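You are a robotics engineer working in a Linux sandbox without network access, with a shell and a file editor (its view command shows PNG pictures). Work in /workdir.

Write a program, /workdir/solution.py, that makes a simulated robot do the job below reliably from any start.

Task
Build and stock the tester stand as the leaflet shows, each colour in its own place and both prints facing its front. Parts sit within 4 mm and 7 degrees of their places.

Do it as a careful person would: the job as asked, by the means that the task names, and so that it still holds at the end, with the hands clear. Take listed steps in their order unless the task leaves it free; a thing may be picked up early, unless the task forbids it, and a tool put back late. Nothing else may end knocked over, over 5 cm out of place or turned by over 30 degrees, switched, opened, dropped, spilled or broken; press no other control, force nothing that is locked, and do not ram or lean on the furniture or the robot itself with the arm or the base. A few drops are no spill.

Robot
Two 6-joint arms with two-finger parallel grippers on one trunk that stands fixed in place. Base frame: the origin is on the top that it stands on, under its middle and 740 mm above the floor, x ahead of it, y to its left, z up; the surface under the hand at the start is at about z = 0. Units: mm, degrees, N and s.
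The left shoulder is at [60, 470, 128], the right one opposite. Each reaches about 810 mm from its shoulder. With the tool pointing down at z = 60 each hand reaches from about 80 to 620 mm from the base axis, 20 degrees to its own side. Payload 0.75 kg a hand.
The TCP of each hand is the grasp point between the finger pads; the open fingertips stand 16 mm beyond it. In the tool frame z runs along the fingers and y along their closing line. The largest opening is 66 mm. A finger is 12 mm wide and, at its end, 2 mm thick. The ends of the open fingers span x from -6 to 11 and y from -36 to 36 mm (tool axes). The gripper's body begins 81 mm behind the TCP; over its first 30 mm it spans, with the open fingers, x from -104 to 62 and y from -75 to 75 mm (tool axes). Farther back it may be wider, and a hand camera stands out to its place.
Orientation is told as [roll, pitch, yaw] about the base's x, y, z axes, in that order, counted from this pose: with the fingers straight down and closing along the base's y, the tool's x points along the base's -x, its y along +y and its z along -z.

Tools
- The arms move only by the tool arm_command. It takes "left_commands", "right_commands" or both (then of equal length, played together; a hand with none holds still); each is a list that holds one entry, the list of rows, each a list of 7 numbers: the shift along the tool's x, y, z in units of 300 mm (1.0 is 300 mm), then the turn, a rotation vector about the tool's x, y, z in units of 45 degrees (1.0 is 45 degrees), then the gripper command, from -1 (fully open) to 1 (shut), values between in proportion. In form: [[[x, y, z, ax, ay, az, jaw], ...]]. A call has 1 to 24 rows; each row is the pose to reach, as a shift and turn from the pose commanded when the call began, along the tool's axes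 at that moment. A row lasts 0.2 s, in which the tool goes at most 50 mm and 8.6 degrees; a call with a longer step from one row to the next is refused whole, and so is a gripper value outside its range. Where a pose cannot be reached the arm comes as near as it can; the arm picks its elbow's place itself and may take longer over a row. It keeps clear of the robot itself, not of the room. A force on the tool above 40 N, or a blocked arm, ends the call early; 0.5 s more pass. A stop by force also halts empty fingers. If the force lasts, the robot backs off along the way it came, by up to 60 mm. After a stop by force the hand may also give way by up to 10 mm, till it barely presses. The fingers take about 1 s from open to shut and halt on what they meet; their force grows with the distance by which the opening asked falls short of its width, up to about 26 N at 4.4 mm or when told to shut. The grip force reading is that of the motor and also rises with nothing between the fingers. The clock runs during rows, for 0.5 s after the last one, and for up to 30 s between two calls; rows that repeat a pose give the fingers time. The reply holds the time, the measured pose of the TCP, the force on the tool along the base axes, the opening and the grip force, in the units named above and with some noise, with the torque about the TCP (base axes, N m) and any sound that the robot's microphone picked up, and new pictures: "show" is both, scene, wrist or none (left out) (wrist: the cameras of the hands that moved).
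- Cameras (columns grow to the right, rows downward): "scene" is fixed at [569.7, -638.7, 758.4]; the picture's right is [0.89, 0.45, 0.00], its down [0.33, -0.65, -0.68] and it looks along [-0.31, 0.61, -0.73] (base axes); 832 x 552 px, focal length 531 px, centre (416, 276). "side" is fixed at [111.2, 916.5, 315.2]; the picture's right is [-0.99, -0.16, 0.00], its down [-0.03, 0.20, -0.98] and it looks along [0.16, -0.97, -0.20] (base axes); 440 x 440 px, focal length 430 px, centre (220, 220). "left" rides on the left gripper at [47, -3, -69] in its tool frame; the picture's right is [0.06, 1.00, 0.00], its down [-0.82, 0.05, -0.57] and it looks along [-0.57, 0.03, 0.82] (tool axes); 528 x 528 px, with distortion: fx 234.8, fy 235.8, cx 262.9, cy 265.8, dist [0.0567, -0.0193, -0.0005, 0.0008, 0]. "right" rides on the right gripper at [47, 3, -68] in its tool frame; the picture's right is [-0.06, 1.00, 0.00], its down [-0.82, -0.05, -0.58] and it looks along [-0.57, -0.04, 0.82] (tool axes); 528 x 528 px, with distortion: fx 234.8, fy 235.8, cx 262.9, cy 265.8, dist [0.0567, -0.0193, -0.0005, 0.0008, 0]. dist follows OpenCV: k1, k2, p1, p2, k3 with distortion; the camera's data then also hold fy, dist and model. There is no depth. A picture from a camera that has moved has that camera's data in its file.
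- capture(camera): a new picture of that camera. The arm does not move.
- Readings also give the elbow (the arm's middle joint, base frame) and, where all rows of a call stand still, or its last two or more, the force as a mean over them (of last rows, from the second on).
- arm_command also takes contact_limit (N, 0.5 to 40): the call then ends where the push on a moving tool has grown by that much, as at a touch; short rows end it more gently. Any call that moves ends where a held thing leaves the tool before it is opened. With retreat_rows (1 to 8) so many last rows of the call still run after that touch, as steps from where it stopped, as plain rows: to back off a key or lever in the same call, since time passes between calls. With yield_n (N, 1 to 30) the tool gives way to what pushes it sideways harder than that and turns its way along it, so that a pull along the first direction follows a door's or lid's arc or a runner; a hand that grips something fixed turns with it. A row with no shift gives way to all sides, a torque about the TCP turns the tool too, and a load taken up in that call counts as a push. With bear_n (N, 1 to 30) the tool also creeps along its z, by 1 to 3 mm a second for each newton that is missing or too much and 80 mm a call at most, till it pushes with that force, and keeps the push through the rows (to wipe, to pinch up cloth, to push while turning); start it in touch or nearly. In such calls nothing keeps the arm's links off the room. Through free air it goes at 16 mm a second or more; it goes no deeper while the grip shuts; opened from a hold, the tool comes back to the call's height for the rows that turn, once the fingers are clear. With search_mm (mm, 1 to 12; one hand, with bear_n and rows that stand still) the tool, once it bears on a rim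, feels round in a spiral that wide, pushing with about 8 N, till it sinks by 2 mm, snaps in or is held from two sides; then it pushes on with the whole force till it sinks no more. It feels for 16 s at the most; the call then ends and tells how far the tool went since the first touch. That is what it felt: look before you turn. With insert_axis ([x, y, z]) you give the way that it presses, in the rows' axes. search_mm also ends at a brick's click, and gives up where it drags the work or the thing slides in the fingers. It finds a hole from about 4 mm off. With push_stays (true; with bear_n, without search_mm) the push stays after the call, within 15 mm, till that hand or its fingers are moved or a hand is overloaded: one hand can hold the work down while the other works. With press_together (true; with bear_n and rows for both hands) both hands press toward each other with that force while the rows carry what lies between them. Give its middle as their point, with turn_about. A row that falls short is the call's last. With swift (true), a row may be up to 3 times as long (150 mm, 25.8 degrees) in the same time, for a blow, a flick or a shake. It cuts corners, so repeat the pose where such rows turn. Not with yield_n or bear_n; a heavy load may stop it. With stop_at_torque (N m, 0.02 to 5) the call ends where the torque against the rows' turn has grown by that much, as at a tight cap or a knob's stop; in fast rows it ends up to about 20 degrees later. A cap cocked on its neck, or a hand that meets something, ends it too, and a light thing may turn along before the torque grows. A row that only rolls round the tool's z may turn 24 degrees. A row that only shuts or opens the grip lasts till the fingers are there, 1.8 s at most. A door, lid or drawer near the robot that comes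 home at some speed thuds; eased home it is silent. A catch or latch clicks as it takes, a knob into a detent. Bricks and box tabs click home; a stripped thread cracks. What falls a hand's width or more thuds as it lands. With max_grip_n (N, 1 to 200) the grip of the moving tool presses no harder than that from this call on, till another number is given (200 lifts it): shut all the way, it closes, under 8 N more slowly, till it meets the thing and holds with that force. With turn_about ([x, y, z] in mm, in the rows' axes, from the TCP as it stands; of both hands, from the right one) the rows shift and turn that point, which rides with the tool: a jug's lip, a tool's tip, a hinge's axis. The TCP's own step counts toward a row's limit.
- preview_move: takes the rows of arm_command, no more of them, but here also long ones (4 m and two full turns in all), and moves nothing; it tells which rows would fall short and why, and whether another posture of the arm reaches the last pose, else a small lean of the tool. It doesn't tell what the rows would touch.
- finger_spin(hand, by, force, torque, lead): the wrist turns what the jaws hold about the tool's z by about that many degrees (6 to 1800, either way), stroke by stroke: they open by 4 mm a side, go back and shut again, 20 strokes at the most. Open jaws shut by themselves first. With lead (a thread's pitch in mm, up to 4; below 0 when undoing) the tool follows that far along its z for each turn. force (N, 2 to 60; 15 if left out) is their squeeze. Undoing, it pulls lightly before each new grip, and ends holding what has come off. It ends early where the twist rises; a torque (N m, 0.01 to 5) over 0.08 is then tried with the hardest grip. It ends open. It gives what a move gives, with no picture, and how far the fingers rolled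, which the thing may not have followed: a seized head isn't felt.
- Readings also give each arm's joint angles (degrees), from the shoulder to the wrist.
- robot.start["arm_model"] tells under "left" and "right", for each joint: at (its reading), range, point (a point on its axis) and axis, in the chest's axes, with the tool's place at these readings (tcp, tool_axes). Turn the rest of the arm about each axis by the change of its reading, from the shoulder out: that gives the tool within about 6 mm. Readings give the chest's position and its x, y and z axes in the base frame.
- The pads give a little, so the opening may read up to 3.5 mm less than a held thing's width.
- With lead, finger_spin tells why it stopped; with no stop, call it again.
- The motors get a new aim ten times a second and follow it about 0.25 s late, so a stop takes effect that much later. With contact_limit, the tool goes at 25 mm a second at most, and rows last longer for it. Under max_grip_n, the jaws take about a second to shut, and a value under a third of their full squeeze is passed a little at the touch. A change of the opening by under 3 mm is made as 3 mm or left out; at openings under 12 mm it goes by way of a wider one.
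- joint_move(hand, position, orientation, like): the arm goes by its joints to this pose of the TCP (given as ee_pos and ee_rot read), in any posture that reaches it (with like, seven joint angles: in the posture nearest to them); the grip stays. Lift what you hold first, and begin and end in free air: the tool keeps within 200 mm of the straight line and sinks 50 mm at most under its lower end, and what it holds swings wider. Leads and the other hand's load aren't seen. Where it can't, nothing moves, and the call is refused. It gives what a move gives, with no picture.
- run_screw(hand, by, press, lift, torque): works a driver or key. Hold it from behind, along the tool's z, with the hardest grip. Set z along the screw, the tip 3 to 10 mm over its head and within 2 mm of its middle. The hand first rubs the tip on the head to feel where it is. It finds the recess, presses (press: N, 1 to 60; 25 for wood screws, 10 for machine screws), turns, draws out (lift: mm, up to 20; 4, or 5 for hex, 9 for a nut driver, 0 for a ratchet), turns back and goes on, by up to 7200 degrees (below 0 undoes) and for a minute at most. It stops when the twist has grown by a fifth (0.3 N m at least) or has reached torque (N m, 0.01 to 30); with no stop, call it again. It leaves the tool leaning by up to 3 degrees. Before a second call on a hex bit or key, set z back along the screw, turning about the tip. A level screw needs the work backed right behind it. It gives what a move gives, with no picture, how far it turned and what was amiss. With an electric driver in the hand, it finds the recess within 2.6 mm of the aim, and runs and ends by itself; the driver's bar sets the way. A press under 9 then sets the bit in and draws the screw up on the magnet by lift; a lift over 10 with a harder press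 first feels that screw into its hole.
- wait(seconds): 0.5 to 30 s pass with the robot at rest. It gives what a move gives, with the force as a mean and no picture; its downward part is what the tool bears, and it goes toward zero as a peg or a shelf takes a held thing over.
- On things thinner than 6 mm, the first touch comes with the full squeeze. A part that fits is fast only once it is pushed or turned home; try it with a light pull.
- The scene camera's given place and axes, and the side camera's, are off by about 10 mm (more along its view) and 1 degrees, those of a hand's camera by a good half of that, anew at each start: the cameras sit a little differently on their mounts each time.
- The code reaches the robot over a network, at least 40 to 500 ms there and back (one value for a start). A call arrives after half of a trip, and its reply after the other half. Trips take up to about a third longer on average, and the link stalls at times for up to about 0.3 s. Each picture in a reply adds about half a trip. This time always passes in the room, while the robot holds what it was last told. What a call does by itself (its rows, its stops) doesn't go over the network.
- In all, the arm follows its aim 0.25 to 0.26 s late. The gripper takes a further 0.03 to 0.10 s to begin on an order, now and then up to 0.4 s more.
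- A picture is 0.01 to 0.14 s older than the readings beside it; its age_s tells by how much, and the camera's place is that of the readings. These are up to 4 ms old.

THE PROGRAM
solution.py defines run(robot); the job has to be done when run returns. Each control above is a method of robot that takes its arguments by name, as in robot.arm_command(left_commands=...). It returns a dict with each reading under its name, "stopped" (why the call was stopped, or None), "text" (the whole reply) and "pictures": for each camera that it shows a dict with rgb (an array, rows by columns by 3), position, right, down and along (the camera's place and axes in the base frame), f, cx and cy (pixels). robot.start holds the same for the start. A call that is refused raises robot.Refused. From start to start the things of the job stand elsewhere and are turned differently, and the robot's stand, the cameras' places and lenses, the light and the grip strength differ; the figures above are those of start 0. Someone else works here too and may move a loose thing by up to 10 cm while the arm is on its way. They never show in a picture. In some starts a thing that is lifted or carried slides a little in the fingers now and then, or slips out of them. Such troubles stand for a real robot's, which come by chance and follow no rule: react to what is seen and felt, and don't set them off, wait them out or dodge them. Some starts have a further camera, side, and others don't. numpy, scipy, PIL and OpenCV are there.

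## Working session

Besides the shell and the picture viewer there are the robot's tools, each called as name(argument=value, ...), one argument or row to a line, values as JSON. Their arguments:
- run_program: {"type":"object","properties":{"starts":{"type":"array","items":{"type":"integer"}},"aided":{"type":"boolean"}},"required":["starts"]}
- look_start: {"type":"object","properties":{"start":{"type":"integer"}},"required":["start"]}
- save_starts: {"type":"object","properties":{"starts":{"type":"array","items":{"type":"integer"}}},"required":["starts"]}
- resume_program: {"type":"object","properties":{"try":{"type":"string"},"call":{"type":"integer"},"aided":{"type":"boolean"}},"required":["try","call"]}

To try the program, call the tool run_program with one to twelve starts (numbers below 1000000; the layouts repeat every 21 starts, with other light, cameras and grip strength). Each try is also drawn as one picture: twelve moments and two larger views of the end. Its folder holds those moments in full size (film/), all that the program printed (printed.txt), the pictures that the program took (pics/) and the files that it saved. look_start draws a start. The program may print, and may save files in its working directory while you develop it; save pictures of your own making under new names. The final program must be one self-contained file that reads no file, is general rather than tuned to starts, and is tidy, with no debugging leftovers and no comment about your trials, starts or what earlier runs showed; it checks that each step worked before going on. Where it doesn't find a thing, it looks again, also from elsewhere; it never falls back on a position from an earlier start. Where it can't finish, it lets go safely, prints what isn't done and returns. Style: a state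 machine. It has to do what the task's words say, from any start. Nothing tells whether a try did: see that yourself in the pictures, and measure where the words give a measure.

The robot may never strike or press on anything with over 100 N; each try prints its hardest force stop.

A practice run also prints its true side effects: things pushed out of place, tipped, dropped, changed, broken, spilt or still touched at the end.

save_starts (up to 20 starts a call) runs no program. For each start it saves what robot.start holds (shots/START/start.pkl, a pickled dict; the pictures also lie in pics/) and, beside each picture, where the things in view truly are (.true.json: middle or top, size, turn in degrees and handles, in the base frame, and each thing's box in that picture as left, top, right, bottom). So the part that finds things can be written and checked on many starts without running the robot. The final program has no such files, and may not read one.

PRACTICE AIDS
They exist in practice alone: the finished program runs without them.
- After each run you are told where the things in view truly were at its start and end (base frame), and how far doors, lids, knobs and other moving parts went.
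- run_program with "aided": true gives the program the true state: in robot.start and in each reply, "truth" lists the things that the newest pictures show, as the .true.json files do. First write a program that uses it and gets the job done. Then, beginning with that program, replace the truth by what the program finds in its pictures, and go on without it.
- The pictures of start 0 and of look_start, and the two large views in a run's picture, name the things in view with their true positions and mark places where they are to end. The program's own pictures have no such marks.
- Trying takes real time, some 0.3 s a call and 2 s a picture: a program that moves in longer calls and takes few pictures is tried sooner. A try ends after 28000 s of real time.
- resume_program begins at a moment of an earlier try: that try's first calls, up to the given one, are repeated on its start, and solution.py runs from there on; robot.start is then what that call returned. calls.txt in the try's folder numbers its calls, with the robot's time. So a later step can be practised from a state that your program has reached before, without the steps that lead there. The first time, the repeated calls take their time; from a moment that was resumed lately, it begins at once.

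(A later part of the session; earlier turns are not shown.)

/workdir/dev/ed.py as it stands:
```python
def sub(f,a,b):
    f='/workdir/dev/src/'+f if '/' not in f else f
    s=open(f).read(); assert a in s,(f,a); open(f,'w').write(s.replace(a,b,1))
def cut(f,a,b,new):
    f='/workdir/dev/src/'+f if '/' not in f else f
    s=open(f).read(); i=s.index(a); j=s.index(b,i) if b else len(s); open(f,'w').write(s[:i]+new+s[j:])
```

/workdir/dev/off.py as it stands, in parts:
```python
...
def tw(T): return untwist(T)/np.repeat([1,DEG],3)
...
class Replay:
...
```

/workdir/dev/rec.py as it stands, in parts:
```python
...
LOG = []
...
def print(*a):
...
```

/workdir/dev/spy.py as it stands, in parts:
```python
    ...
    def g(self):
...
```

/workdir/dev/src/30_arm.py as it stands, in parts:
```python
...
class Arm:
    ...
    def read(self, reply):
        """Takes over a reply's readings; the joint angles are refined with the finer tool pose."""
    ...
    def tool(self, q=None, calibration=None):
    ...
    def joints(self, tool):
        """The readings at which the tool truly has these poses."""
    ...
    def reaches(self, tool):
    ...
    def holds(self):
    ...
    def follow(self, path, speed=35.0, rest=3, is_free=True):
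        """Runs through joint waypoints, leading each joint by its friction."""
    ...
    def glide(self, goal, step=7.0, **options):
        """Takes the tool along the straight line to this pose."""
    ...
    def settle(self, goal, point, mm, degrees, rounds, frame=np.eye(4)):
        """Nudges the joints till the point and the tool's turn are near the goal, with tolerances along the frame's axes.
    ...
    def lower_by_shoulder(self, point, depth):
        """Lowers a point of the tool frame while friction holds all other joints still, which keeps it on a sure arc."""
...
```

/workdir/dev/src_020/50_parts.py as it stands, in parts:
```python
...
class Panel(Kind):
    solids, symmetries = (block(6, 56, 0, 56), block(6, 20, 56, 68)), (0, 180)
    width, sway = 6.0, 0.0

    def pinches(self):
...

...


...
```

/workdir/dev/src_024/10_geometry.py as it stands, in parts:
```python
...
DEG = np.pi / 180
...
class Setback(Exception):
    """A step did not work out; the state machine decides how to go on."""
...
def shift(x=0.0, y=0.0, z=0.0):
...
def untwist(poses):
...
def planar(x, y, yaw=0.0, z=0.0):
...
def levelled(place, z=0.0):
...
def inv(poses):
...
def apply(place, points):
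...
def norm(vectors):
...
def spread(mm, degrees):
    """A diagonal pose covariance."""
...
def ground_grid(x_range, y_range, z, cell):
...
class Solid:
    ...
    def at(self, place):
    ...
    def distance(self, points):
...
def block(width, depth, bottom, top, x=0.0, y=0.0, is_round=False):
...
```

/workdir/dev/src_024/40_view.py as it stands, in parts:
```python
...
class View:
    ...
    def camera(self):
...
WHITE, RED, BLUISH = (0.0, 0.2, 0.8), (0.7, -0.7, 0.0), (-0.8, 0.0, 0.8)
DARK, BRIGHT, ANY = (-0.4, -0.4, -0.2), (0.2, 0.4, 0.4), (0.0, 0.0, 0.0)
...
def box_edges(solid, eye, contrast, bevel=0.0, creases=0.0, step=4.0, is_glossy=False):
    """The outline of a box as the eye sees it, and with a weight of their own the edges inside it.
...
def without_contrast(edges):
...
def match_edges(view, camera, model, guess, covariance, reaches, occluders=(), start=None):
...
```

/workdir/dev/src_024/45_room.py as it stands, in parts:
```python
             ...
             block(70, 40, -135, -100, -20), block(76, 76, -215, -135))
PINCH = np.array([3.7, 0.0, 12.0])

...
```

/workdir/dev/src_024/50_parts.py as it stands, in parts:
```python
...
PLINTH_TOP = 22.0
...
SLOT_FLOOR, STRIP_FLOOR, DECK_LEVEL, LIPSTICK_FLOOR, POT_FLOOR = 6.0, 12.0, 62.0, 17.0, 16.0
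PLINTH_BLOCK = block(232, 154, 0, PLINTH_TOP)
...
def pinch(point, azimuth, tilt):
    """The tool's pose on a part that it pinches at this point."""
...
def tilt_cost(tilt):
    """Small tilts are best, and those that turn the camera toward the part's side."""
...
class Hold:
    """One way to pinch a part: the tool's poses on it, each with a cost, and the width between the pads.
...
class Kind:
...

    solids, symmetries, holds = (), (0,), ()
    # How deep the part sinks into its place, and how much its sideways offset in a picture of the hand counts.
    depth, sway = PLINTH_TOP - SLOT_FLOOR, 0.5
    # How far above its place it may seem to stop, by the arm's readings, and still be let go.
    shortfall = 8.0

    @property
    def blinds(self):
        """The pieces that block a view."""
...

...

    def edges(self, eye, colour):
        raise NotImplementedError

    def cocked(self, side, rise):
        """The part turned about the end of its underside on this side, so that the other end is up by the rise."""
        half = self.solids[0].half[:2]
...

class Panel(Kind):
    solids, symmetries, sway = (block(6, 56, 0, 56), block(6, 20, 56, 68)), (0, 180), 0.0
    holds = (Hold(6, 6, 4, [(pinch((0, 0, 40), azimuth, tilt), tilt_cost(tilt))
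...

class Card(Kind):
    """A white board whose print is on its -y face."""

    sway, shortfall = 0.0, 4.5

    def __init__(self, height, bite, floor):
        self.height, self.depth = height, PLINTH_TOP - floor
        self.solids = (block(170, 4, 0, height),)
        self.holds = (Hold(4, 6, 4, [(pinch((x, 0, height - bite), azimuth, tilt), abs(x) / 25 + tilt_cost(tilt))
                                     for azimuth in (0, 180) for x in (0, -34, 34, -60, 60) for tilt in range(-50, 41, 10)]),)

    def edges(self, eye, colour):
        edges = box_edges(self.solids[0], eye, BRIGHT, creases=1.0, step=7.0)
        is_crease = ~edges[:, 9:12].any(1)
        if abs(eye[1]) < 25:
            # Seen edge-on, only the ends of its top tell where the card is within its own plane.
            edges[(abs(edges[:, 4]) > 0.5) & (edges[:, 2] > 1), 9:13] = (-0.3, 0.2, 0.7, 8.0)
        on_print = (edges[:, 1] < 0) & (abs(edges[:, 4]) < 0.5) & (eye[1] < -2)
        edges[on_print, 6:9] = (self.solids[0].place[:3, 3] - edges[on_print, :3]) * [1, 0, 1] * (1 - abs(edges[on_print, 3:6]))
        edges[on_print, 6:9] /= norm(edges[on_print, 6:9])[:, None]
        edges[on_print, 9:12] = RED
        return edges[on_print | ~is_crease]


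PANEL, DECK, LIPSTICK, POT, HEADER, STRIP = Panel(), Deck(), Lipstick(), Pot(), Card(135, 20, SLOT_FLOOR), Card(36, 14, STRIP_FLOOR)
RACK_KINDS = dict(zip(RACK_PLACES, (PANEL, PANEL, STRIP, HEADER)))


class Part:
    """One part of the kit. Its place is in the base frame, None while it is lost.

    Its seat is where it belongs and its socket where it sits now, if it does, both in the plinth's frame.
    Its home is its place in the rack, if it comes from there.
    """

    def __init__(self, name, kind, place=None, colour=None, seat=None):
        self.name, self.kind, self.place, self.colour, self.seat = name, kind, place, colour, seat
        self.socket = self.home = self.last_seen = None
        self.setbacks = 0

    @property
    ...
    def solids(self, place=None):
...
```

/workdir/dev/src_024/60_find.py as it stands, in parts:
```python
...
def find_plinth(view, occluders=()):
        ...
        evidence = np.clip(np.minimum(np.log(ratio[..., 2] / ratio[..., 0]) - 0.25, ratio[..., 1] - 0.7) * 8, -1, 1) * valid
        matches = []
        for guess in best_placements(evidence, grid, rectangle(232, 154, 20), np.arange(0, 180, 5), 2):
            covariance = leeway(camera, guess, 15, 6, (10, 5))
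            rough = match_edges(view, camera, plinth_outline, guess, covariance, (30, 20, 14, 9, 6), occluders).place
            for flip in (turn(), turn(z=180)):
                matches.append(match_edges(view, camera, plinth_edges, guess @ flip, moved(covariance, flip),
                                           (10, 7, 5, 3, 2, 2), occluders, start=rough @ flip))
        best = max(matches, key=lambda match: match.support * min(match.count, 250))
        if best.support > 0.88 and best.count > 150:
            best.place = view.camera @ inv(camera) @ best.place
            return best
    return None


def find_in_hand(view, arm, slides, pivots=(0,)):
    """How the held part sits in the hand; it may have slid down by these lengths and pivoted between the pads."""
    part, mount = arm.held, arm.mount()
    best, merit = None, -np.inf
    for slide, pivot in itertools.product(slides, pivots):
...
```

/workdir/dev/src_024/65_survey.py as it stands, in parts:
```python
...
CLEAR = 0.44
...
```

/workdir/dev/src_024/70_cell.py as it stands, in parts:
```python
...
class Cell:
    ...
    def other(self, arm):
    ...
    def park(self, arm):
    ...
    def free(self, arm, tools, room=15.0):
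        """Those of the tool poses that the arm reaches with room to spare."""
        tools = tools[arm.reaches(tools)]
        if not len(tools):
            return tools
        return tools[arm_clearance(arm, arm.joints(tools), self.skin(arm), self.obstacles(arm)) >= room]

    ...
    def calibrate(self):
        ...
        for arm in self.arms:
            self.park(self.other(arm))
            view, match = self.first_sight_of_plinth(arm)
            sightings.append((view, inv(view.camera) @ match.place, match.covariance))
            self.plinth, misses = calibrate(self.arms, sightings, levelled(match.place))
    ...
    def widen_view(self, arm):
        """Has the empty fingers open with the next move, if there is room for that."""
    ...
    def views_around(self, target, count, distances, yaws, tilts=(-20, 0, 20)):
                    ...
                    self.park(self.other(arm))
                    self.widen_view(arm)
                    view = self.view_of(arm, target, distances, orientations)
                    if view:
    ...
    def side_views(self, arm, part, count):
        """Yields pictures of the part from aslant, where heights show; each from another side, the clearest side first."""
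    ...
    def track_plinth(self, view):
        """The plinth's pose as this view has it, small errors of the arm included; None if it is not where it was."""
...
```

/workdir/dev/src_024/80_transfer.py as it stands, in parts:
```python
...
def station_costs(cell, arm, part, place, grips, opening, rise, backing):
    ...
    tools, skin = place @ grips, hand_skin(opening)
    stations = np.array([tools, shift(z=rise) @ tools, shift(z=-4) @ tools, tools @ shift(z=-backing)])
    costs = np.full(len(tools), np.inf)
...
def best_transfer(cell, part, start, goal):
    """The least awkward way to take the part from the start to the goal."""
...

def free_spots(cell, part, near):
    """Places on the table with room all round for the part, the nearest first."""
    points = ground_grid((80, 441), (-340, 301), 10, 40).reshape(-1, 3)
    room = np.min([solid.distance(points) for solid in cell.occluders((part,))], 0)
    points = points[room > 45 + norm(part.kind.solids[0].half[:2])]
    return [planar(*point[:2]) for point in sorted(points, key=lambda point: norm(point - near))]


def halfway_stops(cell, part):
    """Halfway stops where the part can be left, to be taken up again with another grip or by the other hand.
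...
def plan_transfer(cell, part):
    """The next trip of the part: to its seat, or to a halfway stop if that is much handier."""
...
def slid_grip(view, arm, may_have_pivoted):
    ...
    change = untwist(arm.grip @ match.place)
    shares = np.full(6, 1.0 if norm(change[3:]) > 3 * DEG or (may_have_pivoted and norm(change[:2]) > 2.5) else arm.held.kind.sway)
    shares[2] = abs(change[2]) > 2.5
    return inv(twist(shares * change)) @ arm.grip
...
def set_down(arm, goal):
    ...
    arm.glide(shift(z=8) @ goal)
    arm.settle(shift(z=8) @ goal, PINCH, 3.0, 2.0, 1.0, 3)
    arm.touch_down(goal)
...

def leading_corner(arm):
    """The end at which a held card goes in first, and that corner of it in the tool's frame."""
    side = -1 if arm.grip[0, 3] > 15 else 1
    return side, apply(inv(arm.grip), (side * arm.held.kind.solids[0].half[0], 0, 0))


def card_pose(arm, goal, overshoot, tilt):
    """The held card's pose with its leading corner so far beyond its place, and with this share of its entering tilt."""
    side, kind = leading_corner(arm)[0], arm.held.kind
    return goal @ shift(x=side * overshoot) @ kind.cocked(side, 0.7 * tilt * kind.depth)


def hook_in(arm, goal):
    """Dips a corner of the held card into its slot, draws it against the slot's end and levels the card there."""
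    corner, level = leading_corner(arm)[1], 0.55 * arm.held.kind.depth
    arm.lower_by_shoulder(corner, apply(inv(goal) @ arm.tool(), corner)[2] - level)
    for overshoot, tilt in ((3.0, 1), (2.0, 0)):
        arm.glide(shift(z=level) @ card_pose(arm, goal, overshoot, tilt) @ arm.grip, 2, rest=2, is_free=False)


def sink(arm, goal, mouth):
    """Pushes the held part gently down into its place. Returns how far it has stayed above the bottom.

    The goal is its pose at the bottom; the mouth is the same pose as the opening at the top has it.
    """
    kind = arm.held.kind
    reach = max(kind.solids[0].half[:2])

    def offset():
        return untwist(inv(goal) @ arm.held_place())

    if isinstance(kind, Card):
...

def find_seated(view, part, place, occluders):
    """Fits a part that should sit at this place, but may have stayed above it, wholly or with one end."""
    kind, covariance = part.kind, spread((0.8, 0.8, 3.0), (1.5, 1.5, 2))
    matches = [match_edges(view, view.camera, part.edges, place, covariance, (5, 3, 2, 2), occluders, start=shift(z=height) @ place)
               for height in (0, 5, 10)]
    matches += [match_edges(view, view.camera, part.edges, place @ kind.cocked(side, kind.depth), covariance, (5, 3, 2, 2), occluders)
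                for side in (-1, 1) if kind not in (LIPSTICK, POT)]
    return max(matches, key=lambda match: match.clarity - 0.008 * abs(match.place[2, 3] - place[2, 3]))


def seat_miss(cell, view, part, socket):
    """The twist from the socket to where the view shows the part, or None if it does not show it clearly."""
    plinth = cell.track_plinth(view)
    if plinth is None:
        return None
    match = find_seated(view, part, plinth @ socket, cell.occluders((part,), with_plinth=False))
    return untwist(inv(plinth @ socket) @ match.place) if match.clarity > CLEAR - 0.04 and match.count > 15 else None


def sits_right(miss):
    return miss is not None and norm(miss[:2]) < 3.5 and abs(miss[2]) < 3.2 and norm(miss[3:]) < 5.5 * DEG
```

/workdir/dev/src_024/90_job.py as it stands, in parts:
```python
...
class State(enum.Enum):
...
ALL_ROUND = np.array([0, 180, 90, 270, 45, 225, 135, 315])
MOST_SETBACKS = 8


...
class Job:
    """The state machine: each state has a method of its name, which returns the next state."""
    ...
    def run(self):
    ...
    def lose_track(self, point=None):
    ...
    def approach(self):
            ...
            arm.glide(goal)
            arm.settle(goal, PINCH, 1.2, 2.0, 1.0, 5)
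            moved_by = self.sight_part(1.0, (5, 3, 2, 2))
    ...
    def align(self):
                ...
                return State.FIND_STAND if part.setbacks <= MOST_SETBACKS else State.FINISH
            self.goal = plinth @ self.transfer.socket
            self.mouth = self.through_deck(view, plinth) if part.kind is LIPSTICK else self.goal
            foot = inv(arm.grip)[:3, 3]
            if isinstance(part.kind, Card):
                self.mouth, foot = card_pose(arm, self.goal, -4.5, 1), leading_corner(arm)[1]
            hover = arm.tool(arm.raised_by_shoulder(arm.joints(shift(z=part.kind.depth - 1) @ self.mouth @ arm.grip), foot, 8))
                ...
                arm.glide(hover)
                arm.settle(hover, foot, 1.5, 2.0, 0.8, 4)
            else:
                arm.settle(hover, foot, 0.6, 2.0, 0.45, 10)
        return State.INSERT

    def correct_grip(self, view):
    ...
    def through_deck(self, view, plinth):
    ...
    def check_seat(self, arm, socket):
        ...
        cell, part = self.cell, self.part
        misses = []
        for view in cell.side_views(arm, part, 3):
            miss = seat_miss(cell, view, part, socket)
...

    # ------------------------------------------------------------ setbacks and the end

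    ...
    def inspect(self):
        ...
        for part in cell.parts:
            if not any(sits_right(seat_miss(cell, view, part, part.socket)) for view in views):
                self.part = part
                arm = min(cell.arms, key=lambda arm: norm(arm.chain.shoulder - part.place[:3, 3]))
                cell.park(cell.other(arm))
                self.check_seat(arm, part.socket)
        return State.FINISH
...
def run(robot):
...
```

```bash
cd /workdir && python - <<'EOF'
exec(open('dev/ed.py').read())
f='50_parts.py'
sub(f,'''    # How far above its place it may seem to stop, by the arm's readings, and still be let go.
    shortfall = 8.0
''','''    # How far above its place it may seem to stop, by the arm's readings, and still be let go.
    shortfall = 8.0
    # How near to the middle of its opening it is brought, along its x, y and z.
    tolerance = (0.6, 0.6, 2.0)
''')
sub(f,'''    def cocked(self, side, rise):
''','''    def entering(self, grips):
        """How the part is tilted as it enters its place, for each of these grips."""
        return np.eye(4)

    def seatings(self):
        """The ways in which the part may have come to rest at its place: each a pose there, with its covariance."""
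        poses = [shift(z=height) for height in (0, 5, 10)]
        if self.solids[0].half[:2].max() > 25:
            poses += [self.cocked(side, self.depth) for side in (-1, 1)]
        return [(offset, spread((0.8, 0.8, 2.0), (1.5, 1.5, 2))) for offset in poses]

    def cocked(self, side, rise):
''')
cut(f,'class Card(Kind):','PANEL, DECK, LIPSTICK','''class Card(Kind):
    """A white board whose print is on its -y face. It goes in with the corner next to the grip first."""

    shortfall, tolerance = 4.5, (1.8, 0.6, 2.0)
    RISE = 11.5

    def __init__(self, height, bite, floor):
        self.depth, self.solids = PLINTH_TOP - floor, (block(170, 4, 0, height),)
        choices = [(pinch((x, 0, height - bite), azimuth, tilt), abs(x) / 25 + tilt_cost(tilt))
                   for azimuth in (0, 180) for x in (0, -34, 34, -50, 50, -60, 60) for tilt in range(-50, 41, 10)]
        if height > 100:
            # Where the foot of a tall card is shows only to a camera beyond one of its ends.
            choices = [(grip, cost + 6 * (abs(apply(grip, CAMERA)[0]) < 100)) for grip, cost in choices]
        self.holds = (Hold(4, 6, 4, choices),)

    def entering(self, grips):
        return np.where(grips[..., :1, 3:] > 0, self.cocked(1, self.RISE), self.cocked(-1, self.RISE))

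    def seatings(self):
        astray = [shift(x=-side * overhang) @ self.cocked(side, self.depth) for side in (-1, 1) for overhang in (2, 7, 13)]
        astray += [shift(x, 0, self.depth) for x in (-5, 5)]
        return [(np.eye(4), spread((0.8, 0.5, 0.8), (1.5, 0.4, 0.3)))] + [(offset, spread((3, 0.5, 1), (1.5, 1, 0.3))) for offset in astray]

    def edges(self, eye, colour):
        edges = box_edges(self.solids[0], eye, BRIGHT, creases=1.0, step=7.0)
        is_outline, is_short = edges[:, 9:12].any(1), abs(edges[:, 4]) > 0.5
        if eye[1] > 25:
            # Its back may lie in shadow.
            return without_contrast(edges[is_outline])
        if eye[1] > -25:
            # Seen edge-on, only its short edges tell where the card is within its own plane.
            edges[is_short & is_outline & (edges[:, 2] > 1), 9:12] = (-0.3, 0.2, 0.7)
            edges[is_short & ((edges[:, 2] > 1) | (abs(eye[0]) > 98)), 12] = 8.0
            is_outline |= is_short & (abs(eye[0]) > 98)
        on_print = (edges[:, 1] < 0) & ~is_short & (eye[1] < -2)
        edges[on_print, 6:9] = (self.solids[0].place[:3, 3] - edges[on_print, :3]) * [1, 0, 1] * (1 - abs(edges[on_print, 3:6]))
        edges[on_print, 6:9] /= norm(edges[on_print, 6:9])[:, None]
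        edges[on_print, 9:12] = RED
        return edges[on_print | is_outline]


''')
# sway as a method of the view
sub(f,'''    # How deep the part sinks into its place, and how much its sideways offset in a picture of the hand counts.
    depth, sway = PLINTH_TOP - SLOT_FLOOR, 0.5
''','''    # How deep the part sinks into its place.
    depth = PLINTH_TOP - SLOT_FLOOR
''')
sub(f,'''    def entering(self, grips):
        """How''','''    def sway(self, eye):
        """How much the part's sideways offset counts in a picture of the hand from this eye."""
        return 0.5

    def entering(self, grips):
        """How''')
sub(f,'''    solids, symmetries, sway = (block(6, 56, 0, 56), block(6, 20, 56, 68)), (0, 180), 0.0''','''    solids, symmetries = (block(6, 56, 0, 56), block(6, 20, 56, 68)), (0, 180)''')
sub(f,'''    def edges(self, eye, colour):
        body = box_edges(''','''    def sway(self, eye):
        return 0.0

    def edges(self, eye, colour):
        body = box_edges(''')
sub(f,'''    def entering(self, grips):
        return np.where''','''    def sway(self, eye):
        return float(abs(eye[0]) > 98)

    def entering(self, grips):
        return np.where''')
sub('45_room.py','PINCH = np.array([3.7, 0.0, 12.0])','PINCH, CAMERA = np.array([3.7, 0.0, 12.0]), np.array([47.0, 0.0, -69.0])')

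f='80_transfer.py'
sub(f,"stations = np.array([tools, shift(z=rise) @ tools,","stations = np.array([tools, shift(z=rise) @ place @ part.kind.entering(grips) @ grips,")
sub(f,'''    shares = np.full(6, 1.0 if norm(change[3:]) > 3 * DEG or (may_have_pivoted and norm(change[:2]) > 2.5) else arm.held.kind.sway)
''','''    is_plain = norm(change[3:]) > 3 * DEG or (may_have_pivoted and norm(change[:2]) > 2.5)
    shares = np.full(6, 1.0 if is_plain else arm.held.kind.sway(apply(arm.grip, CAMERA)))
''')
sub(f,"arm.settle(shift(z=8) @ goal, PINCH, 3.0, 2.0, 1.0, 3)","arm.settle(shift(z=8) @ goal, PINCH, (3, 3, 2), 1.0, 3)")
cut(f,'def leading_corner(arm):','def sink(','''def leading_corner(arm):
    """The end at which a held card goes in first, and that corner of it in the tool's frame."""
    side = 1 if arm.grip[0, 3] > 0 else -1
    return side, apply(inv(arm.grip), (side * arm.held.kind.solids[0].half[0], 0, 0))


def card_pose(arm, goal, overshoot, rise=Card.RISE):
    """The held card's pose with its leading corner so far beyond its place and its other end so much higher."""
    side = leading_corner(arm)[0]
    return goal @ shift(x=side * overshoot) @ arm.held.kind.cocked(side, rise)


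def hook_in(arm, goal, mouth):
    """Dips a corner of the held card into its slot, draws it against the slot's end and levels the card there."""
    corner, level = leading_corner(arm)[1], arm.held.kind.depth - 7

    def left():
        return apply(inv(goal) @ arm.tool(), corner)[2] - level

    arm.lower_by_shoulder(corner, left())
    for sway in (1.5, 2.5, 3.5):
        if left() > 3.5:
            wiggle = np.array([shift(z=level - 1) @ mouth @ shift(y=y) @ arm.grip for y in (sway, -sway, 0)])
            arm.follow(arm.joints(wiggle), rest=2, is_free=False)
    if left() > 3.5:
        raise Setback("the %s has not found its slot" % arm.held.name)
    for overshoot, rise in ((3.0, Card.RISE), (2.0, 0)):
        arm.glide(shift(z=level) @ card_pose(arm, goal, overshoot, rise) @ arm.grip, 2, rest=2, is_free=False)


''')
sub(f,"        hook_in(arm, goal)\n","        hook_in(arm, goal, mouth)\n")
cut(f,'def find_seated(',None,'''def find_seated(view, part, place, occluders):
    """Fits a part that should sit at this place, but may have stayed above it, wholly or with one end."""
    matches = [match_edges(view, view.camera, part.edges, place @ offset, covariance, (5, 3, 2, 2), occluders)
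               for offset, covariance in part.kind.seatings()]
    return max(matches, key=lambda match: match.clarity - 0.008 * abs(match.place[2, 3] - place[2, 3]))


def seat_match(cell, view, part, socket):
    """The part's pose in the socket's frame as the view shows it; None if it does not show it clearly."""
    plinth = cell.track_plinth(view)
    if plinth is None:
        return None
    eye = apply(inv(plinth @ socket), view.camera[:3, 3])
    if isinstance(part.kind, Card) and abs(eye[1]) < 0.15 * norm(eye):
        return None
    occluders = cell.occluders((part,), with_plinth=False) + [PLINTH_BLOCK.at(plinth @ shift(z=-3))]
    match = find_seated(view, part, plinth @ socket, occluders)
    match.place = inv(plinth @ socket) @ match.place
    return match if match.clarity > CLEAR and match.count > 15 else None


def sits_right(match):
    miss = np.full(6, np.inf) if match is None else untwist(match.place)
    return norm(miss[:2]) < 3.5 and abs(miss[2]) < 3.2 and norm(miss[3:]) < 5.5 * DEG
''')
f='90_job.py'
sub(f,"arm.settle(goal, PINCH, 1.2, 2.0, 1.0, 5)","arm.settle(goal, PINCH, (1.2, 1.2, 2), 1.0, 5)")
sub(f,"PINCH, 1.2, 2.0, 1.0, 5)","PINCH, (1.2, 1.2, 2), 1.0, 5)")
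sub(f,"card_pose(arm, self.goal, -4.5, 1)","card_pose(arm, self.goal, -4.5)")
sub(f,"arm.settle(hover, foot, 1.5, 2.0, 0.8, 4)","arm.settle(hover, foot, (1.5, 1.5, 2), 0.8, 4)")
sub(f,'''            else:
                arm.settle(hover, foot, 0.6, 2.0, 0.45, 10)
''','''            elif arm.settle(hover, foot, part.kind.tolerance, 0.45, 10, self.goal) > 6:
                raise Setback("the %s does not come to rest over its seat" % part.name)
''')
cut(f,'''        misses = []
        for view in cell.side_views''','    # ------------------------------------------------------------ setbacks','''        matches = []
        for view in itertools.chain(cell.side_views(arm, part, 3), cell.side_views(cell.other(arm), part, 2)):
            match = seat_match(cell, view, part, socket)
            if sits_right(match):
                part.socket = socket @ levelled(match.place)
                part.place = cell.plinth @ part.socket
                return
            matches += [match] if match else []
            if len(matches) > 2:
                break
        self.transfer = part.socket = None
        if not matches:
            self.lose_track()
            raise Setback("the %s is not to be seen in its seat" % part.name)
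        part.place = cell.plinth @ socket @ max(matches, key=lambda match: match.clarity).place
        raise Setback("the %s does not sit right" % part.name)

''')
sub(f,"sits_right(seat_miss(cell, view","sits_right(seat_match(cell, view")
sub(f,'''                arm = min(cell.arms, key=lambda arm: norm(arm.chain.shoulder - part.place[:3, 3]))
                cell.park(cell.other(arm))
                self.check_seat(arm, part.socket)''','''                self.check_seat(min(cell.arms, key=lambda arm: norm(arm.chain.shoulder - part.place[:3, 3])), part.socket)''')
sub('70_cell.py','''        self.widen_view(arm)
        body = part.solids()[0]''','''        self.park(self.other(arm))
        self.widen_view(arm)
        body = part.solids()[0]''')
EOF
sed -n 1,12p dev/src/45_room.py; sed -n 51,58p dev/src/10_geometry.py
cat > dev/t_seat3.py <<'EOF'
exec(open('/workdir/dev/t_seat.py').read())
import collections
st=collections.defaultdict(list)
for c in cases():
    v,cell,part=c['view'],c['cell'],c['part']
    m=seat_match(cell,v,part,c['socket']);ok=sits_right(m);k=part.name.split()[-1]
    good=abs(c['dz'])<2
    st[k].append((good,m is None,ok,m.clarity if m else np.nan,*(tw(m.place) if m else np.full(6,np.nan))))
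    if ok!=good and m is not None or (not good): print(c['run'],part.name,'dz',c['dz'],'ok',ok,m and (round(m.clarity,2),tw(m.place).round(1)))
for k,r in st.items():
    r=np.array(r,float);g=r[r[:,0]>0];o=g[g[:,2]>0];print(k,len(g),'unclear',g[:,1].sum(),'ok',len(o),'clarity',np.percentile(o[:,3],[0,10,50]),'mean',o[:,4:].mean(0),'std',o[:,4:].std(0))
EOF
time python dev/t_seat3.py
```

```text
# ---------------------------------------------------------------- keeping clear

FINGER_SECTIONS = np.array([(-81, -25, 24, 4, 34), (-50, -27, 28, 5, 33), (-42, -23, 26, 5.8, 30),
                            (-25, -16, 16.5, 4, 19.6), (15, -1.5, 9, 0, 2.3)])
HAND_BODY = (block(50, 150, -100, -80), block(40, 22, -92, -66, 44), block(54, 44, -135, -83, -78),
             block(70, 40, -135, -100, -20), block(76, 76, -215, -135))
PINCH, CAMERA = np.array([3.7, 0.0, 12.0]), np.array([47.0, 0.0, -69.0])


def with_room(points, room):
def yaw_of(place):
    return np.arctan2(place[1, 0] - place[0, 1], place[0, 0] + place[1, 1]) / DEG


def levelled(place, z=0.0):
    return planar(place[0, 3], place[1, 3], yaw_of(place), z)


018:2 pink lipstick dz 0.0 ok False (np.float64(0.88), array([-0.3,  0.2,  4.3,  0.3, -0.8,  0.4]))
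018:2 orange lipstick dz 0.0 ok False (np.float64(0.83), array([ 0.1,  0.1,  3.7, -0.6,  1.3,  0.4]))
018:2 red lipstick dz 0.0 ok False (np.float64(0.76), array([-0.1,  0.2,  4.9, -1.1, -0.2,  0.9]))
018:2 red lipstick dz 0.0 ok False (np.float64(0.71), array([ 0.3,  0. ,  6.8, -0.6, -0.5,  0.6]))
018:2 red lipstick dz 0.0 ok False (np.float64(0.73), array([ 0.3, -0. ,  7.2, -1. , -0.2,  0.6]))
018:2 red lipstick dz 0.0 ok False (np.float64(0.73), array([ 0.2,  0.3,  7.6, -1.3, -0.2,  1.2]))
018:2 red lipstick dz 0.0 ok False (np.float64(0.69), array([ 0.1,  0.1,  9.4, -1.1, -0.5,  0.3]))
018:3 beige lipstick dz 0.0 ok False (np.float64(0.77), array([ 0.3, -0.3,  3.4,  0.2, -1.6, -0.8]))
018:3 pink lipstick dz 0.0 ok False (np.float64(0.76), array([-0.2,  0.6,  3.9,  1.3,  0.6, -0.3]))
018:3 pink lipstick dz 0.0 ok False (np.float64(0.77), array([-0.3, -0.9,  3.9,  0.7, -0.2,  0.6]))
018:3 brown lipstick dz 0.0 ok False (np.float64(0.67), array([ 0. , -0.1,  3.5, -1.4, -0.2, -0.6]))
018:6 pink lipstick dz 0.0 ok False (np.float64(0.88), array([-0.1,  0. ,  3.4, -0.2,  0.4, -0.4]))
018:6 purple lipstick dz 0.0 ok False (np.float64(0.76), array([-0. , -0.4,  4. , -0. , -0.4, -1. ]))
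019:16 header card dz 8.0 ok False (np.float64(0.67), array([-9.9,  0. ,  8.5,  0.2,  5.6,  0.1]))
019:16 header card dz 8.0 ok False (np.float64(0.64), array([-10.7,   0.2,   7.8,   0.1,   5.7,   0. ]))
019:16 header card dz 8.0 ok False (np.float64(0.82), array([-11.5,  -0.2,   8.4,  -0.1,   5.6,  -0.2]))
019:9 header card dz 8.0 ok False None
019:9 header card dz 8.0 ok False (np.float64(0.81), array([ 9.4, -0.2,  6.6,  2.1, -5.7,  0.4]))
024:106 header card dz 8 ok False (np.float64(0.8), array([14.4, -0. ,  7. ,  1.9, -5.9,  0.1]))
024:106 header card dz 8 ok False (np.float64(0.65), array([11.7, -0.1,  8.8,  1.9, -5.6,  0.1]))
024:110 header card dz 8 ok False (np.float64(0.71), array([11.6,  0.2,  7.9, -0.2, -5.8,  0.1]))
024:110 header card dz 8 ok False None
panel 80 unclear 0.0 ok 80 clarity [0.57 0.6  0.69] mean [ 0.04  0.01 -0.29 -0.05 -0.03  0.08] std [0.39 0.43 0.44 0.42 0.46 0.58]
deck 33 unclear 0.0 ok 33 clarity [0.62 0.65 0.74] mean [-0.05 -0.02  0.14 -0.06  0.03  0.02] std [0.54 0.79 0.23 0.29 0.14 0.16]
lipstick 194 unclear 0.0 ok 181 clarity [0.57 0.64 0.71] mean [ 0.05 -0.01  1.16  0.02  0.07  0.08] std [0.79 0.86 0.76 0.93 0.83 0.86]
pot 88 unclear 0.0 ok 88 clarity [0.49 0.56 0.7 ] mean [ 0.07 -0.07  0.08  0.26 -0.2   0.  ] std [0.43 0.4  0.46 0.89 1.   0.01]
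card 24 unclear 5.0 ok 19 clarity [0.57 0.62 0.74] mean [ 0.07  0.09 -0.16  0.34  0.02  0.03] std [0.45 0.09 0.48 1.06 0.17 0.15]
strip 44 unclear 8.0 ok 36 clarity [0.68 0.77 0.83] mean [0.32 0.13 0.01 0.21 0.06 0.02] std [0.45 0.17 0.44 0.72 0.13 0.2 ]
real	1m55.670s
user	1m54.811s
sys	0m0.697s
```

```bash
cd /workdir && cat > dev/t_seat4.py <<'EOF'
exec(open('/workdir/dev/t_seat.py').read())
rows=[]
for c in cases(lambda n:'lipstick' in n and 'deck' not in n,first=20):
    v,cell,part=c['view'],c['cell'],c['part']
    pl=cell.track_plinth(v);place=pl@c['socket'];occ=cell.occluders((part,),with_plinth=False)+[PLINTH_BLOCK.at(pl@shift(z=-3))]
    r=[]
    for fake in (0,-5):
      for zs,pen in((2,.008),(3,.008),(2,.015),(3,.015)):
        p=place@shift(z=fake)
        ms=[match_edges(v,v.camera,part.edges,p@shift(z=h),spread((.8,.8,zs),(1.5,1.5,2)),(5,3,2,2),occ) for h in(0,5,10)]
        m=max(ms,key=lambda m:m.clarity-pen*abs(m.place[2,3]-p[2,3]));r.append(m.place[2,3]-p[2,3])
    rows.append(r)
rows=np.array(rows);print(len(rows));print(np.percentile(rows,[0,2,10,50,90,98,100],axis=0))
EOF
time python dev/t_seat4.py
```

```text
130
[[-0.5  -0.55 -0.5  -0.55  3.73  4.    3.73  4.  ]
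 [-0.15 -0.18 -0.15 -0.18  4.28  4.48  4.18  4.36]
 [ 0.2   0.21  0.2   0.21  4.74  4.94  4.58  4.88]
 [ 1.09  1.09  0.95  0.97  5.98  5.92  5.41  5.76]
 [ 2.09  1.92  1.95  1.92  7.09  6.92  6.91  6.89]
 [ 2.6   2.41  2.29  2.41  7.6   7.41  7.29  7.33]
 [ 3.04  2.59  2.7   2.59  8.04  7.59  7.7   7.59]]
real	2m3.791s
user	2m3.481s
sys	0m0.458s
```

```bash
cd /workdir && python - <<'EOF'
exec(open('dev/ed.py').read())
sub('50_parts.py','spread((0.8, 0.8, 2.0), (1.5, 1.5, 2))','spread((0.8, 0.8, 3.0), (1.5, 1.5, 2))')
f='90_job.py'
sub(f,'''MOST_SETBACKS = 8
''','''# Where a part is aimed, from the middle of its opening, in each further attempt to put it in.
AIM_OFFSETS = ((0, 0), (0, 0), (3.5, 0), (-3.5, 0), (0, 3), (0, -3))
MOST_SETBACKS = 10
''')
sub(f,'''            self.goal = plinth @ self.transfer.socket
            self.mouth = self.through_deck(view, plinth) if part.kind is LIPSTICK else self.goal
''','''            offset = shift(*AIM_OFFSETS[self.insertions % len(AIM_OFFSETS)])
            self.goal = plinth @ self.transfer.socket @ offset
            self.mouth = self.through_deck(view, plinth) @ offset if part.kind is LIPSTICK else self.goal
''')
f='80_transfer.py'
cut(f,'def free_spots','def halfway_stops','''def free_spots(cell, part, near):
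    """Places on the table with room all round for the part, or else the roomiest ones; the nearest first."""
    points = ground_grid((80, 441), (-340, 301), 10, 40).reshape(-1, 3)
    room = np.min([solid.distance(points) for solid in cell.occluders((part,))], 0)
    points = points[room >= min(45 + norm(part.kind.solids[0].half[:2]), np.sort(room)[-8])]
    return [planar(*point[:2]) for point in sorted(points, key=lambda point: norm(point - near))]


''')
sub('70_cell.py','''        tools = tools[arm.reaches(tools)]
        if not len(tools):
            return tools
''','''        tools = tools[arm.reaches(tools)]
        if not len(tools):
            return tools
''')
EOF
cat > dev/again.py <<'EOF'


# ---- dev only: take the cards out again and put them back, with other grips
AG=dict(n=0,r=np.random.default_rng(1))
_inspect=Job.inspect
def inspect(self):
    if AG['n']>=6: return _inspect(self)
    part=self.cell.parts[-2 if AG['n']%3<2 else -1];AG['n']+=1
    h=part.kind.holds[0]
    if not hasattr(h,'c0'): h.c0=h.costs
    h.costs=h.c0+AG['r'].uniform(0,2.5,len(h.c0))
    self.part=part;part.setbacks=0
    self.transfer=best_transfer(self.cell,part,part.place,self.cell.plinth@part.seat);self.insertions=0
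    t=self.transfer;print('== again',part.name,t.arm.name,'cost',round(t.cost,1),'tilt',round(np.arctan2(-t.grip[2,0],-t.grip[2,2])/DEG),apply(t.grip,PINCH).round(),apply(t.grip,CAMERA).round(),'call',len(LOG))
    return State.APPROACH
Job.inspect=inspect
EOF
dev/build.sh dev/spy.py dev/again.py
```

```text
2582 solution.py
```

run_program(
  starts=[103,106,110,105],
  aided=true,
)

```text
start 103: the program ran to its end; ended at 209 s after 69 calls; force stops 0; side effects: none; picture: runs/025_start103/film.png
truly, at the start (base frame, mm): tester plinth middle [258.0, 54.0, 11.0], turned 93.0 degrees; side panel middle [216.0, 340.0, 38.0], turned -90.0 degrees; side panel middle [216.0, 260.0, 38.0], turned -90.0 degrees; header card middle [381.0, 300.0, 72.0], turned -90.0 degrees; front strip middle [306.0, 300.0, 22.0], turned -90.0 degrees; lipstick deck middle [409.0, -214.0, 17.0], turned -78.0 degrees; beige lipstick middle [324.0, -120.0, 37.0], turned 147.0 degrees; pink lipstick middle [410.0, 71.0, 37.0], turned -100.0 degrees; orange lipstick middle [116.0, 43.0, 37.0], turned -13.0 degrees; red lipstick middle [437.0, 11.0, 37.0], turned 56.0 degrees; purple lipstick middle [378.0, -31.0, 37.0], turned -38.0 degrees; brown lipstick middle [306.0, -261.0, 37.0], turned -13.0 degrees; green balm pot middle [117.0, -23.0, 14.0], turned -159.0 degrees; yellow balm pot middle [105.0, -308.0, 14.0], turned 45.0 degrees; blue balm pot middle [257.0, -345.0, 14.0], turned -134.0 degrees; wooden rest middle [409.0, -214.0, 7.0], turned -78.0 degrees
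truly, at the end (base frame, mm): tester plinth middle [258.0, 54.0, 11.0], turned 93.0 degrees; side panel middle [216.0, 340.0, 38.0], turned -90.0 degrees; side panel middle [216.0, 260.0, 38.0], turned -90.0 degrees; header card middle [381.0, 300.0, 72.0], turned -90.0 degrees; front strip middle [306.0, 300.0, 22.0], turned -90.0 degrees; lipstick deck middle [409.0, -214.0, 17.0], turned -78.0 degrees; beige lipstick middle [324.0, -120.0, 37.0], turned 147.0 degrees; pink lipstick middle [410.0, 71.0, 37.0], turned -100.0 degrees; orange lipstick middle [116.0, 43.0, 37.0], turned -13.0 degrees; red lipstick middle [437.0, 11.0, 37.0], turned 56.0 degrees; purple lipstick middle [378.0, -31.0, 37.0], turned -38.0 degrees; brown lipstick middle [306.0, -261.0, 37.0], turned -13.0 degrees; green balm pot middle [117.0, -23.0, 14.0], turned -159.0 degrees; yellow balm pot middle [105.0, -308.0, 14.0], turned 45.0 degrees; blue balm pot middle [257.0, -345.0, 14.0], turned -134.0 degrees; leaflet middle [589.0, 56.0, 133.0], turned -90.0 degrees
turn(z=180)), key=redness)
  File "solution.py", line 1359, in redness
    points = apply(place, [(x, -2, card.kind.height * share) for x in range(-70, 71, 20) for share in (0.6, 0.75, 0.9)])
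                                   ^^^^^^^^^^^^^^^^
AttributeError: 'Card' object has no attribute 'height'

calls 70 pictures 35 cpu 59 t 208.3

start 106: the program ran to its end; ended at 198 s after 69 calls; force stops 0; side effects: none; picture: runs/025_start106/film.png
truly, at the start (base frame, mm): tester plinth middle [275.0, 40.0, 11.0], turned -13.0 degrees; side panel middle [166.0, 340.0, 38.0], turned -90.0 degrees; side panel middle [166.0, 260.0, 38.0], turned -90.0 degrees; header card middle [331.0, 300.0, 72.0], turned -90.0 degrees; front strip middle [256.0, 300.0, 22.0], turned -90.0 degrees; lipstick deck middle [361.0, -197.0, 17.0], turned -89.0 degrees; beige lipstick middle [188.0, -279.0, 37.0], turned 98.0 degrees; pink lipstick middle [278.0, -224.0, 37.0], turned -51.0 degrees; orange lipstick middle [227.0, -307.0, 37.0], turned 58.0 degrees; red lipstick middle [103.0, 58.0, 37.0], turned 70.0 degrees; purple lipstick middle [71.0, -131.0, 37.0], turned -102.0 degrees; brown lipstick middle [162.0, -88.0, 37.0], turned 88.0 degrees; green balm pot middle [454.0, -348.0, 14.0], turned 123.0 degrees; yellow balm pot middle [141.0, -186.0, 14.0], turned -1.0 degrees; blue balm pot middle [309.0, -386.0, 14.0], turned -37.0 degrees; wooden rest middle [361.0, -197.0, 7.0], turned -89.0 degrees
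truly, at the end (base frame, mm): tester plinth middle [275.0, 40.0, 11.0], turned -13.0 degrees; side panel middle [166.0, 340.0, 38.0], turned -90.0 degrees; side panel middle [166.0, 260.0, 38.0], turned -90.0 degrees; header card middle [331.0, 300.0, 72.0], turned -90.0 degrees; front strip middle [256.0, 300.0, 22.0], turned -90.0 degrees; lipstick deck middle [361.0, -197.0, 17.0], turned -89.0 degrees; beige lipstick middle [188.0, -279.0, 37.0], turned 98.0 degrees; pink lipstick middle [278.0, -224.0, 37.0], turned -51.0 degrees; orange lipstick middle [227.0, -307.0, 37.0], turned 58.0 degrees; red lipstick middle [103.0, 58.0, 37.0], turned 70.0 degrees; purple lipstick middle [71.0, -131.0, 37.0], turned -102.0 degrees; brown lipstick middle [162.0, -88.0, 37.0], turned 88.0 degrees; green balm pot middle [454.0, -348.0, 14.0], turned 123.0 degrees; yellow balm pot middle [141.0, -186.0, 14.0], turned -1.0 degrees; blue balm pot middle [309.0, -386.0, 14.0], turned -37.0 degrees; leaflet middle [538.0, -24.0, 133.0], turned -89.0 degrees
turn(z=180)), key=redness)
  File "solution.py", line 1359, in redness
    points = apply(place, [(x, -2, card.kind.height * share) for x in range(-70, 71, 20) for share in (0.6, 0.75, 0.9)])
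                                   ^^^^^^^^^^^^^^^^
AttributeError: 'Card' object has no attribute 'height'

calls 70 pictures 35 cpu 39 t 197.8

start 110: the program ran to its end; ended at 192 s after 69 calls; force stops 0; side effects: none; picture: runs/025_start110/film.png
truly, at the start (base frame, mm): tester plinth middle [311.0, -60.0, 11.0], turned -90.0 degrees; side panel middle [266.0, 240.0, 38.0], turned -90.0 degrees; side panel middle [266.0, 160.0, 38.0], turned -90.0 degrees; header card middle [431.0, 200.0, 72.0], turned -90.0 degrees; front strip middle [356.0, 200.0, 22.0], turned -90.0 degrees; lipstick deck middle [375.0, -333.0, 17.0], turned -95.0 degrees; beige lipstick middle [214.0, -206.0, 37.0], turned -44.0 degrees; pink lipstick middle [114.0, -195.0, 37.0], turned -171.0 degrees; orange lipstick middle [443.0, -135.0, 37.0], turned 106.0 degrees; red lipstick middle [262.0, -207.0, 37.0], turned -162.0 degrees; purple lipstick middle [430.0, -88.0, 37.0], turned 154.0 degrees; brown lipstick middle [533.0, -419.0, 37.0], turned -178.0 degrees; green balm pot middle [364.0, -527.0, 14.0], turned 20.0 degrees; yellow balm pot middle [214.0, -411.0, 14.0], turned -77.0 degrees; blue balm pot middle [283.0, -280.0, 14.0], turned -173.0 degrees; gold pump middle [409.0, 560.0, 51.0], turned -90.0 degrees
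truly, at the end (base frame, mm): tester plinth middle [311.0, -60.0, 11.0], turned -90.0 degrees; side panel middle [266.0, 240.0, 38.0], turned -90.0 degrees; side panel middle [266.0, 160.0, 38.0], turned -90.0 degrees; header card middle [431.0, 200.0, 72.0], turned -90.0 degrees; front strip middle [356.0, 200.0, 22.0], turned -90.0 degrees; lipstick deck middle [375.0, -333.0, 17.0], turned -95.0 degrees; beige lipstick middle [214.0, -206.0, 37.0], turned -44.0 degrees; pink lipstick middle [114.0, -195.0, 37.0], turned -171.0 degrees; orange lipstick middle [443.0, -135.0, 37.0], turned 106.0 degrees; red lipstick middle [262.0, -207.0, 37.0], turned -162.0 degrees; purple lipstick middle [430.0, -88.0, 37.0], turned 154.0 degrees; brown lipstick middle [533.0, -419.0, 37.0], turned -178.0 degrees; green balm pot middle [364.0, -527.0, 14.0], turned 20.0 degrees; yellow balm pot middle [214.0, -411.0, 14.0], turned -77.0 degrees; blue balm pot middle [283.0, -280.0, 14.0], turned -173.0 degrees; wooden rest middle [375.0, -333.0, 7.0], turned -95.0 degrees
turn(z=180)), key=redness)
  File "solution.py", line 1359, in redness
    points = apply(place, [(x, -2, card.kind.height * share) for x in range(-70, 71, 20) for share in (0.6, 0.75, 0.9)])
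                                   ^^^^^^^^^^^^^^^^
AttributeError: 'Card' object has no attribute 'height'

calls 70 pictures 35 cpu 43 t 191.8

start 105: the program ran to its end; ended at 186 s after 69 calls; force stops 0; side effects: none; picture: runs/025_start105/film.png
truly, at the start (base frame, mm): tester plinth middle [319.0, 80.0, 11.0], turned 166.0 degrees; side panel middle [266.0, 340.0, 38.0], turned -90.0 degrees; side panel middle [266.0, 260.0, 38.0], turned -90.0 degrees; header card middle [431.0, 300.0, 72.0], turned -90.0 degrees; front strip middle [356.0, 300.0, 22.0], turned -90.0 degrees; lipstick deck middle [430.0, -257.0, 17.0], turned -105.0 degrees; beige lipstick middle [410.0, -76.0, 37.0], turned 106.0 degrees; pink lipstick middle [154.0, -94.0, 37.0], turned -122.0 degrees; orange lipstick middle [129.0, -136.0, 37.0], turned -53.0 degrees; red lipstick middle [88.0, -274.0, 37.0], turned -135.0 degrees; purple lipstick middle [69.0, -180.0, 37.0], turned -110.0 degrees; brown lipstick middle [221.0, -180.0, 37.0], turned 126.0 degrees; green balm pot middle [584.0, -211.0, 14.0], turned -85.0 degrees; yellow balm pot middle [258.0, -325.0, 14.0], turned 178.0 degrees; blue balm pot middle [314.0, -121.0, 14.0], turned -85.0 degrees; leaflet middle [611.0, 113.0, 133.0], turned -93.0 degrees
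truly, at the end (base frame, mm): tester plinth middle [319.0, 80.0, 11.0], turned 166.0 degrees; side panel middle [266.0, 340.0, 38.0], turned -90.0 degrees; side panel middle [266.0, 260.0, 38.0], turned -90.0 degrees; header card middle [431.0, 300.0, 72.0], turned -90.0 degrees; front strip middle [356.0, 300.0, 22.0], turned -90.0 degrees; lipstick deck middle [430.0, -257.0, 17.0], turned -105.0 degrees; beige lipstick middle [410.0, -76.0, 37.0], turned 106.0 degrees; pink lipstick middle [154.0, -94.0, 37.0], turned -122.0 degrees; orange lipstick middle [129.0, -136.0, 37.0], turned -53.0 degrees; red lipstick middle [88.0, -274.0, 37.0], turned -135.0 degrees; purple lipstick middle [69.0, -180.0, 37.0], turned -110.0 degrees; brown lipstick middle [221.0, -180.0, 37.0], turned 126.0 degrees; green balm pot middle [584.0, -211.0, 14.0], turned -85.0 degrees; yellow balm pot middle [258.0, -325.0, 14.0], turned 178.0 degrees; blue balm pot middle [314.0, -121.0, 14.0], turned -85.0 degrees; leaflet middle [611.0, 113.0, 133.0], turned -93.0 degrees
turn(z=180)), key=redness)
  File "solution.py", line 1359, in redness
    points = apply(place, [(x, -2, card.kind.height * share) for x in range(-70, 71, 20) for share in (0.6, 0.75, 0.9)])
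                                   ^^^^^^^^^^^^^^^^
AttributeError: 'Card' object has no attribute 'height'

calls 70 pictures 35 cpu 38 t 185.9
```

```bash
cd /workdir && python - <<'EOF'
exec(open('dev/ed.py').read())
sub('50_parts.py','self.depth, self.solids = PLINTH_TOP - floor, (block(170, 4, 0, height),)','self.height, self.depth, self.solids = height, PLINTH_TOP - floor, (block(170, 4, 0, height),)')
EOF
cat > dev/t_replay.py <<'EOF'
exec(open('/workdir/dev/off.py').read())
def DBG(*a): pass
r=Replay(sys.argv[1]);j=Job(r)
try: j.run()
except EndOfLog as e: print('end',e,r.i,len(r.log),r.log[min(r.i,len(r.log)-1)]['tag'])
c=j.cell
for p in c.parts[-2:]:
    t=plan_transfer(c,p);print(p.name,t.cost,t.arm.name,apply(t.grip,PINCH),apply(t.grip,CAMERA))
EOF
time python dev/t_replay.py runs/024_start106; dev/build.sh dev/spy.py dev/again.py
```

```text
end diverged at 400 400 491 approach header card
header card 2.088861538565107 left [ 34.   0. 115.] [102.39  -0.   176.31]
2582 solution.pyTraceback (most recent call last):
  File "/workdir/dev/t_replay.py", line 8, in <module>
    t=plan_transfer(c,p);print(p.name,t.cost,t.arm.name,apply(t.grip,PINCH),apply(t.grip,CAMERA))
                                             ^^^^^^^^^^
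AttributeError: 'NoneType' object has no attribute 'name'

real	1m17.115s
user	1m29.784s
sys	0m0.984s
```

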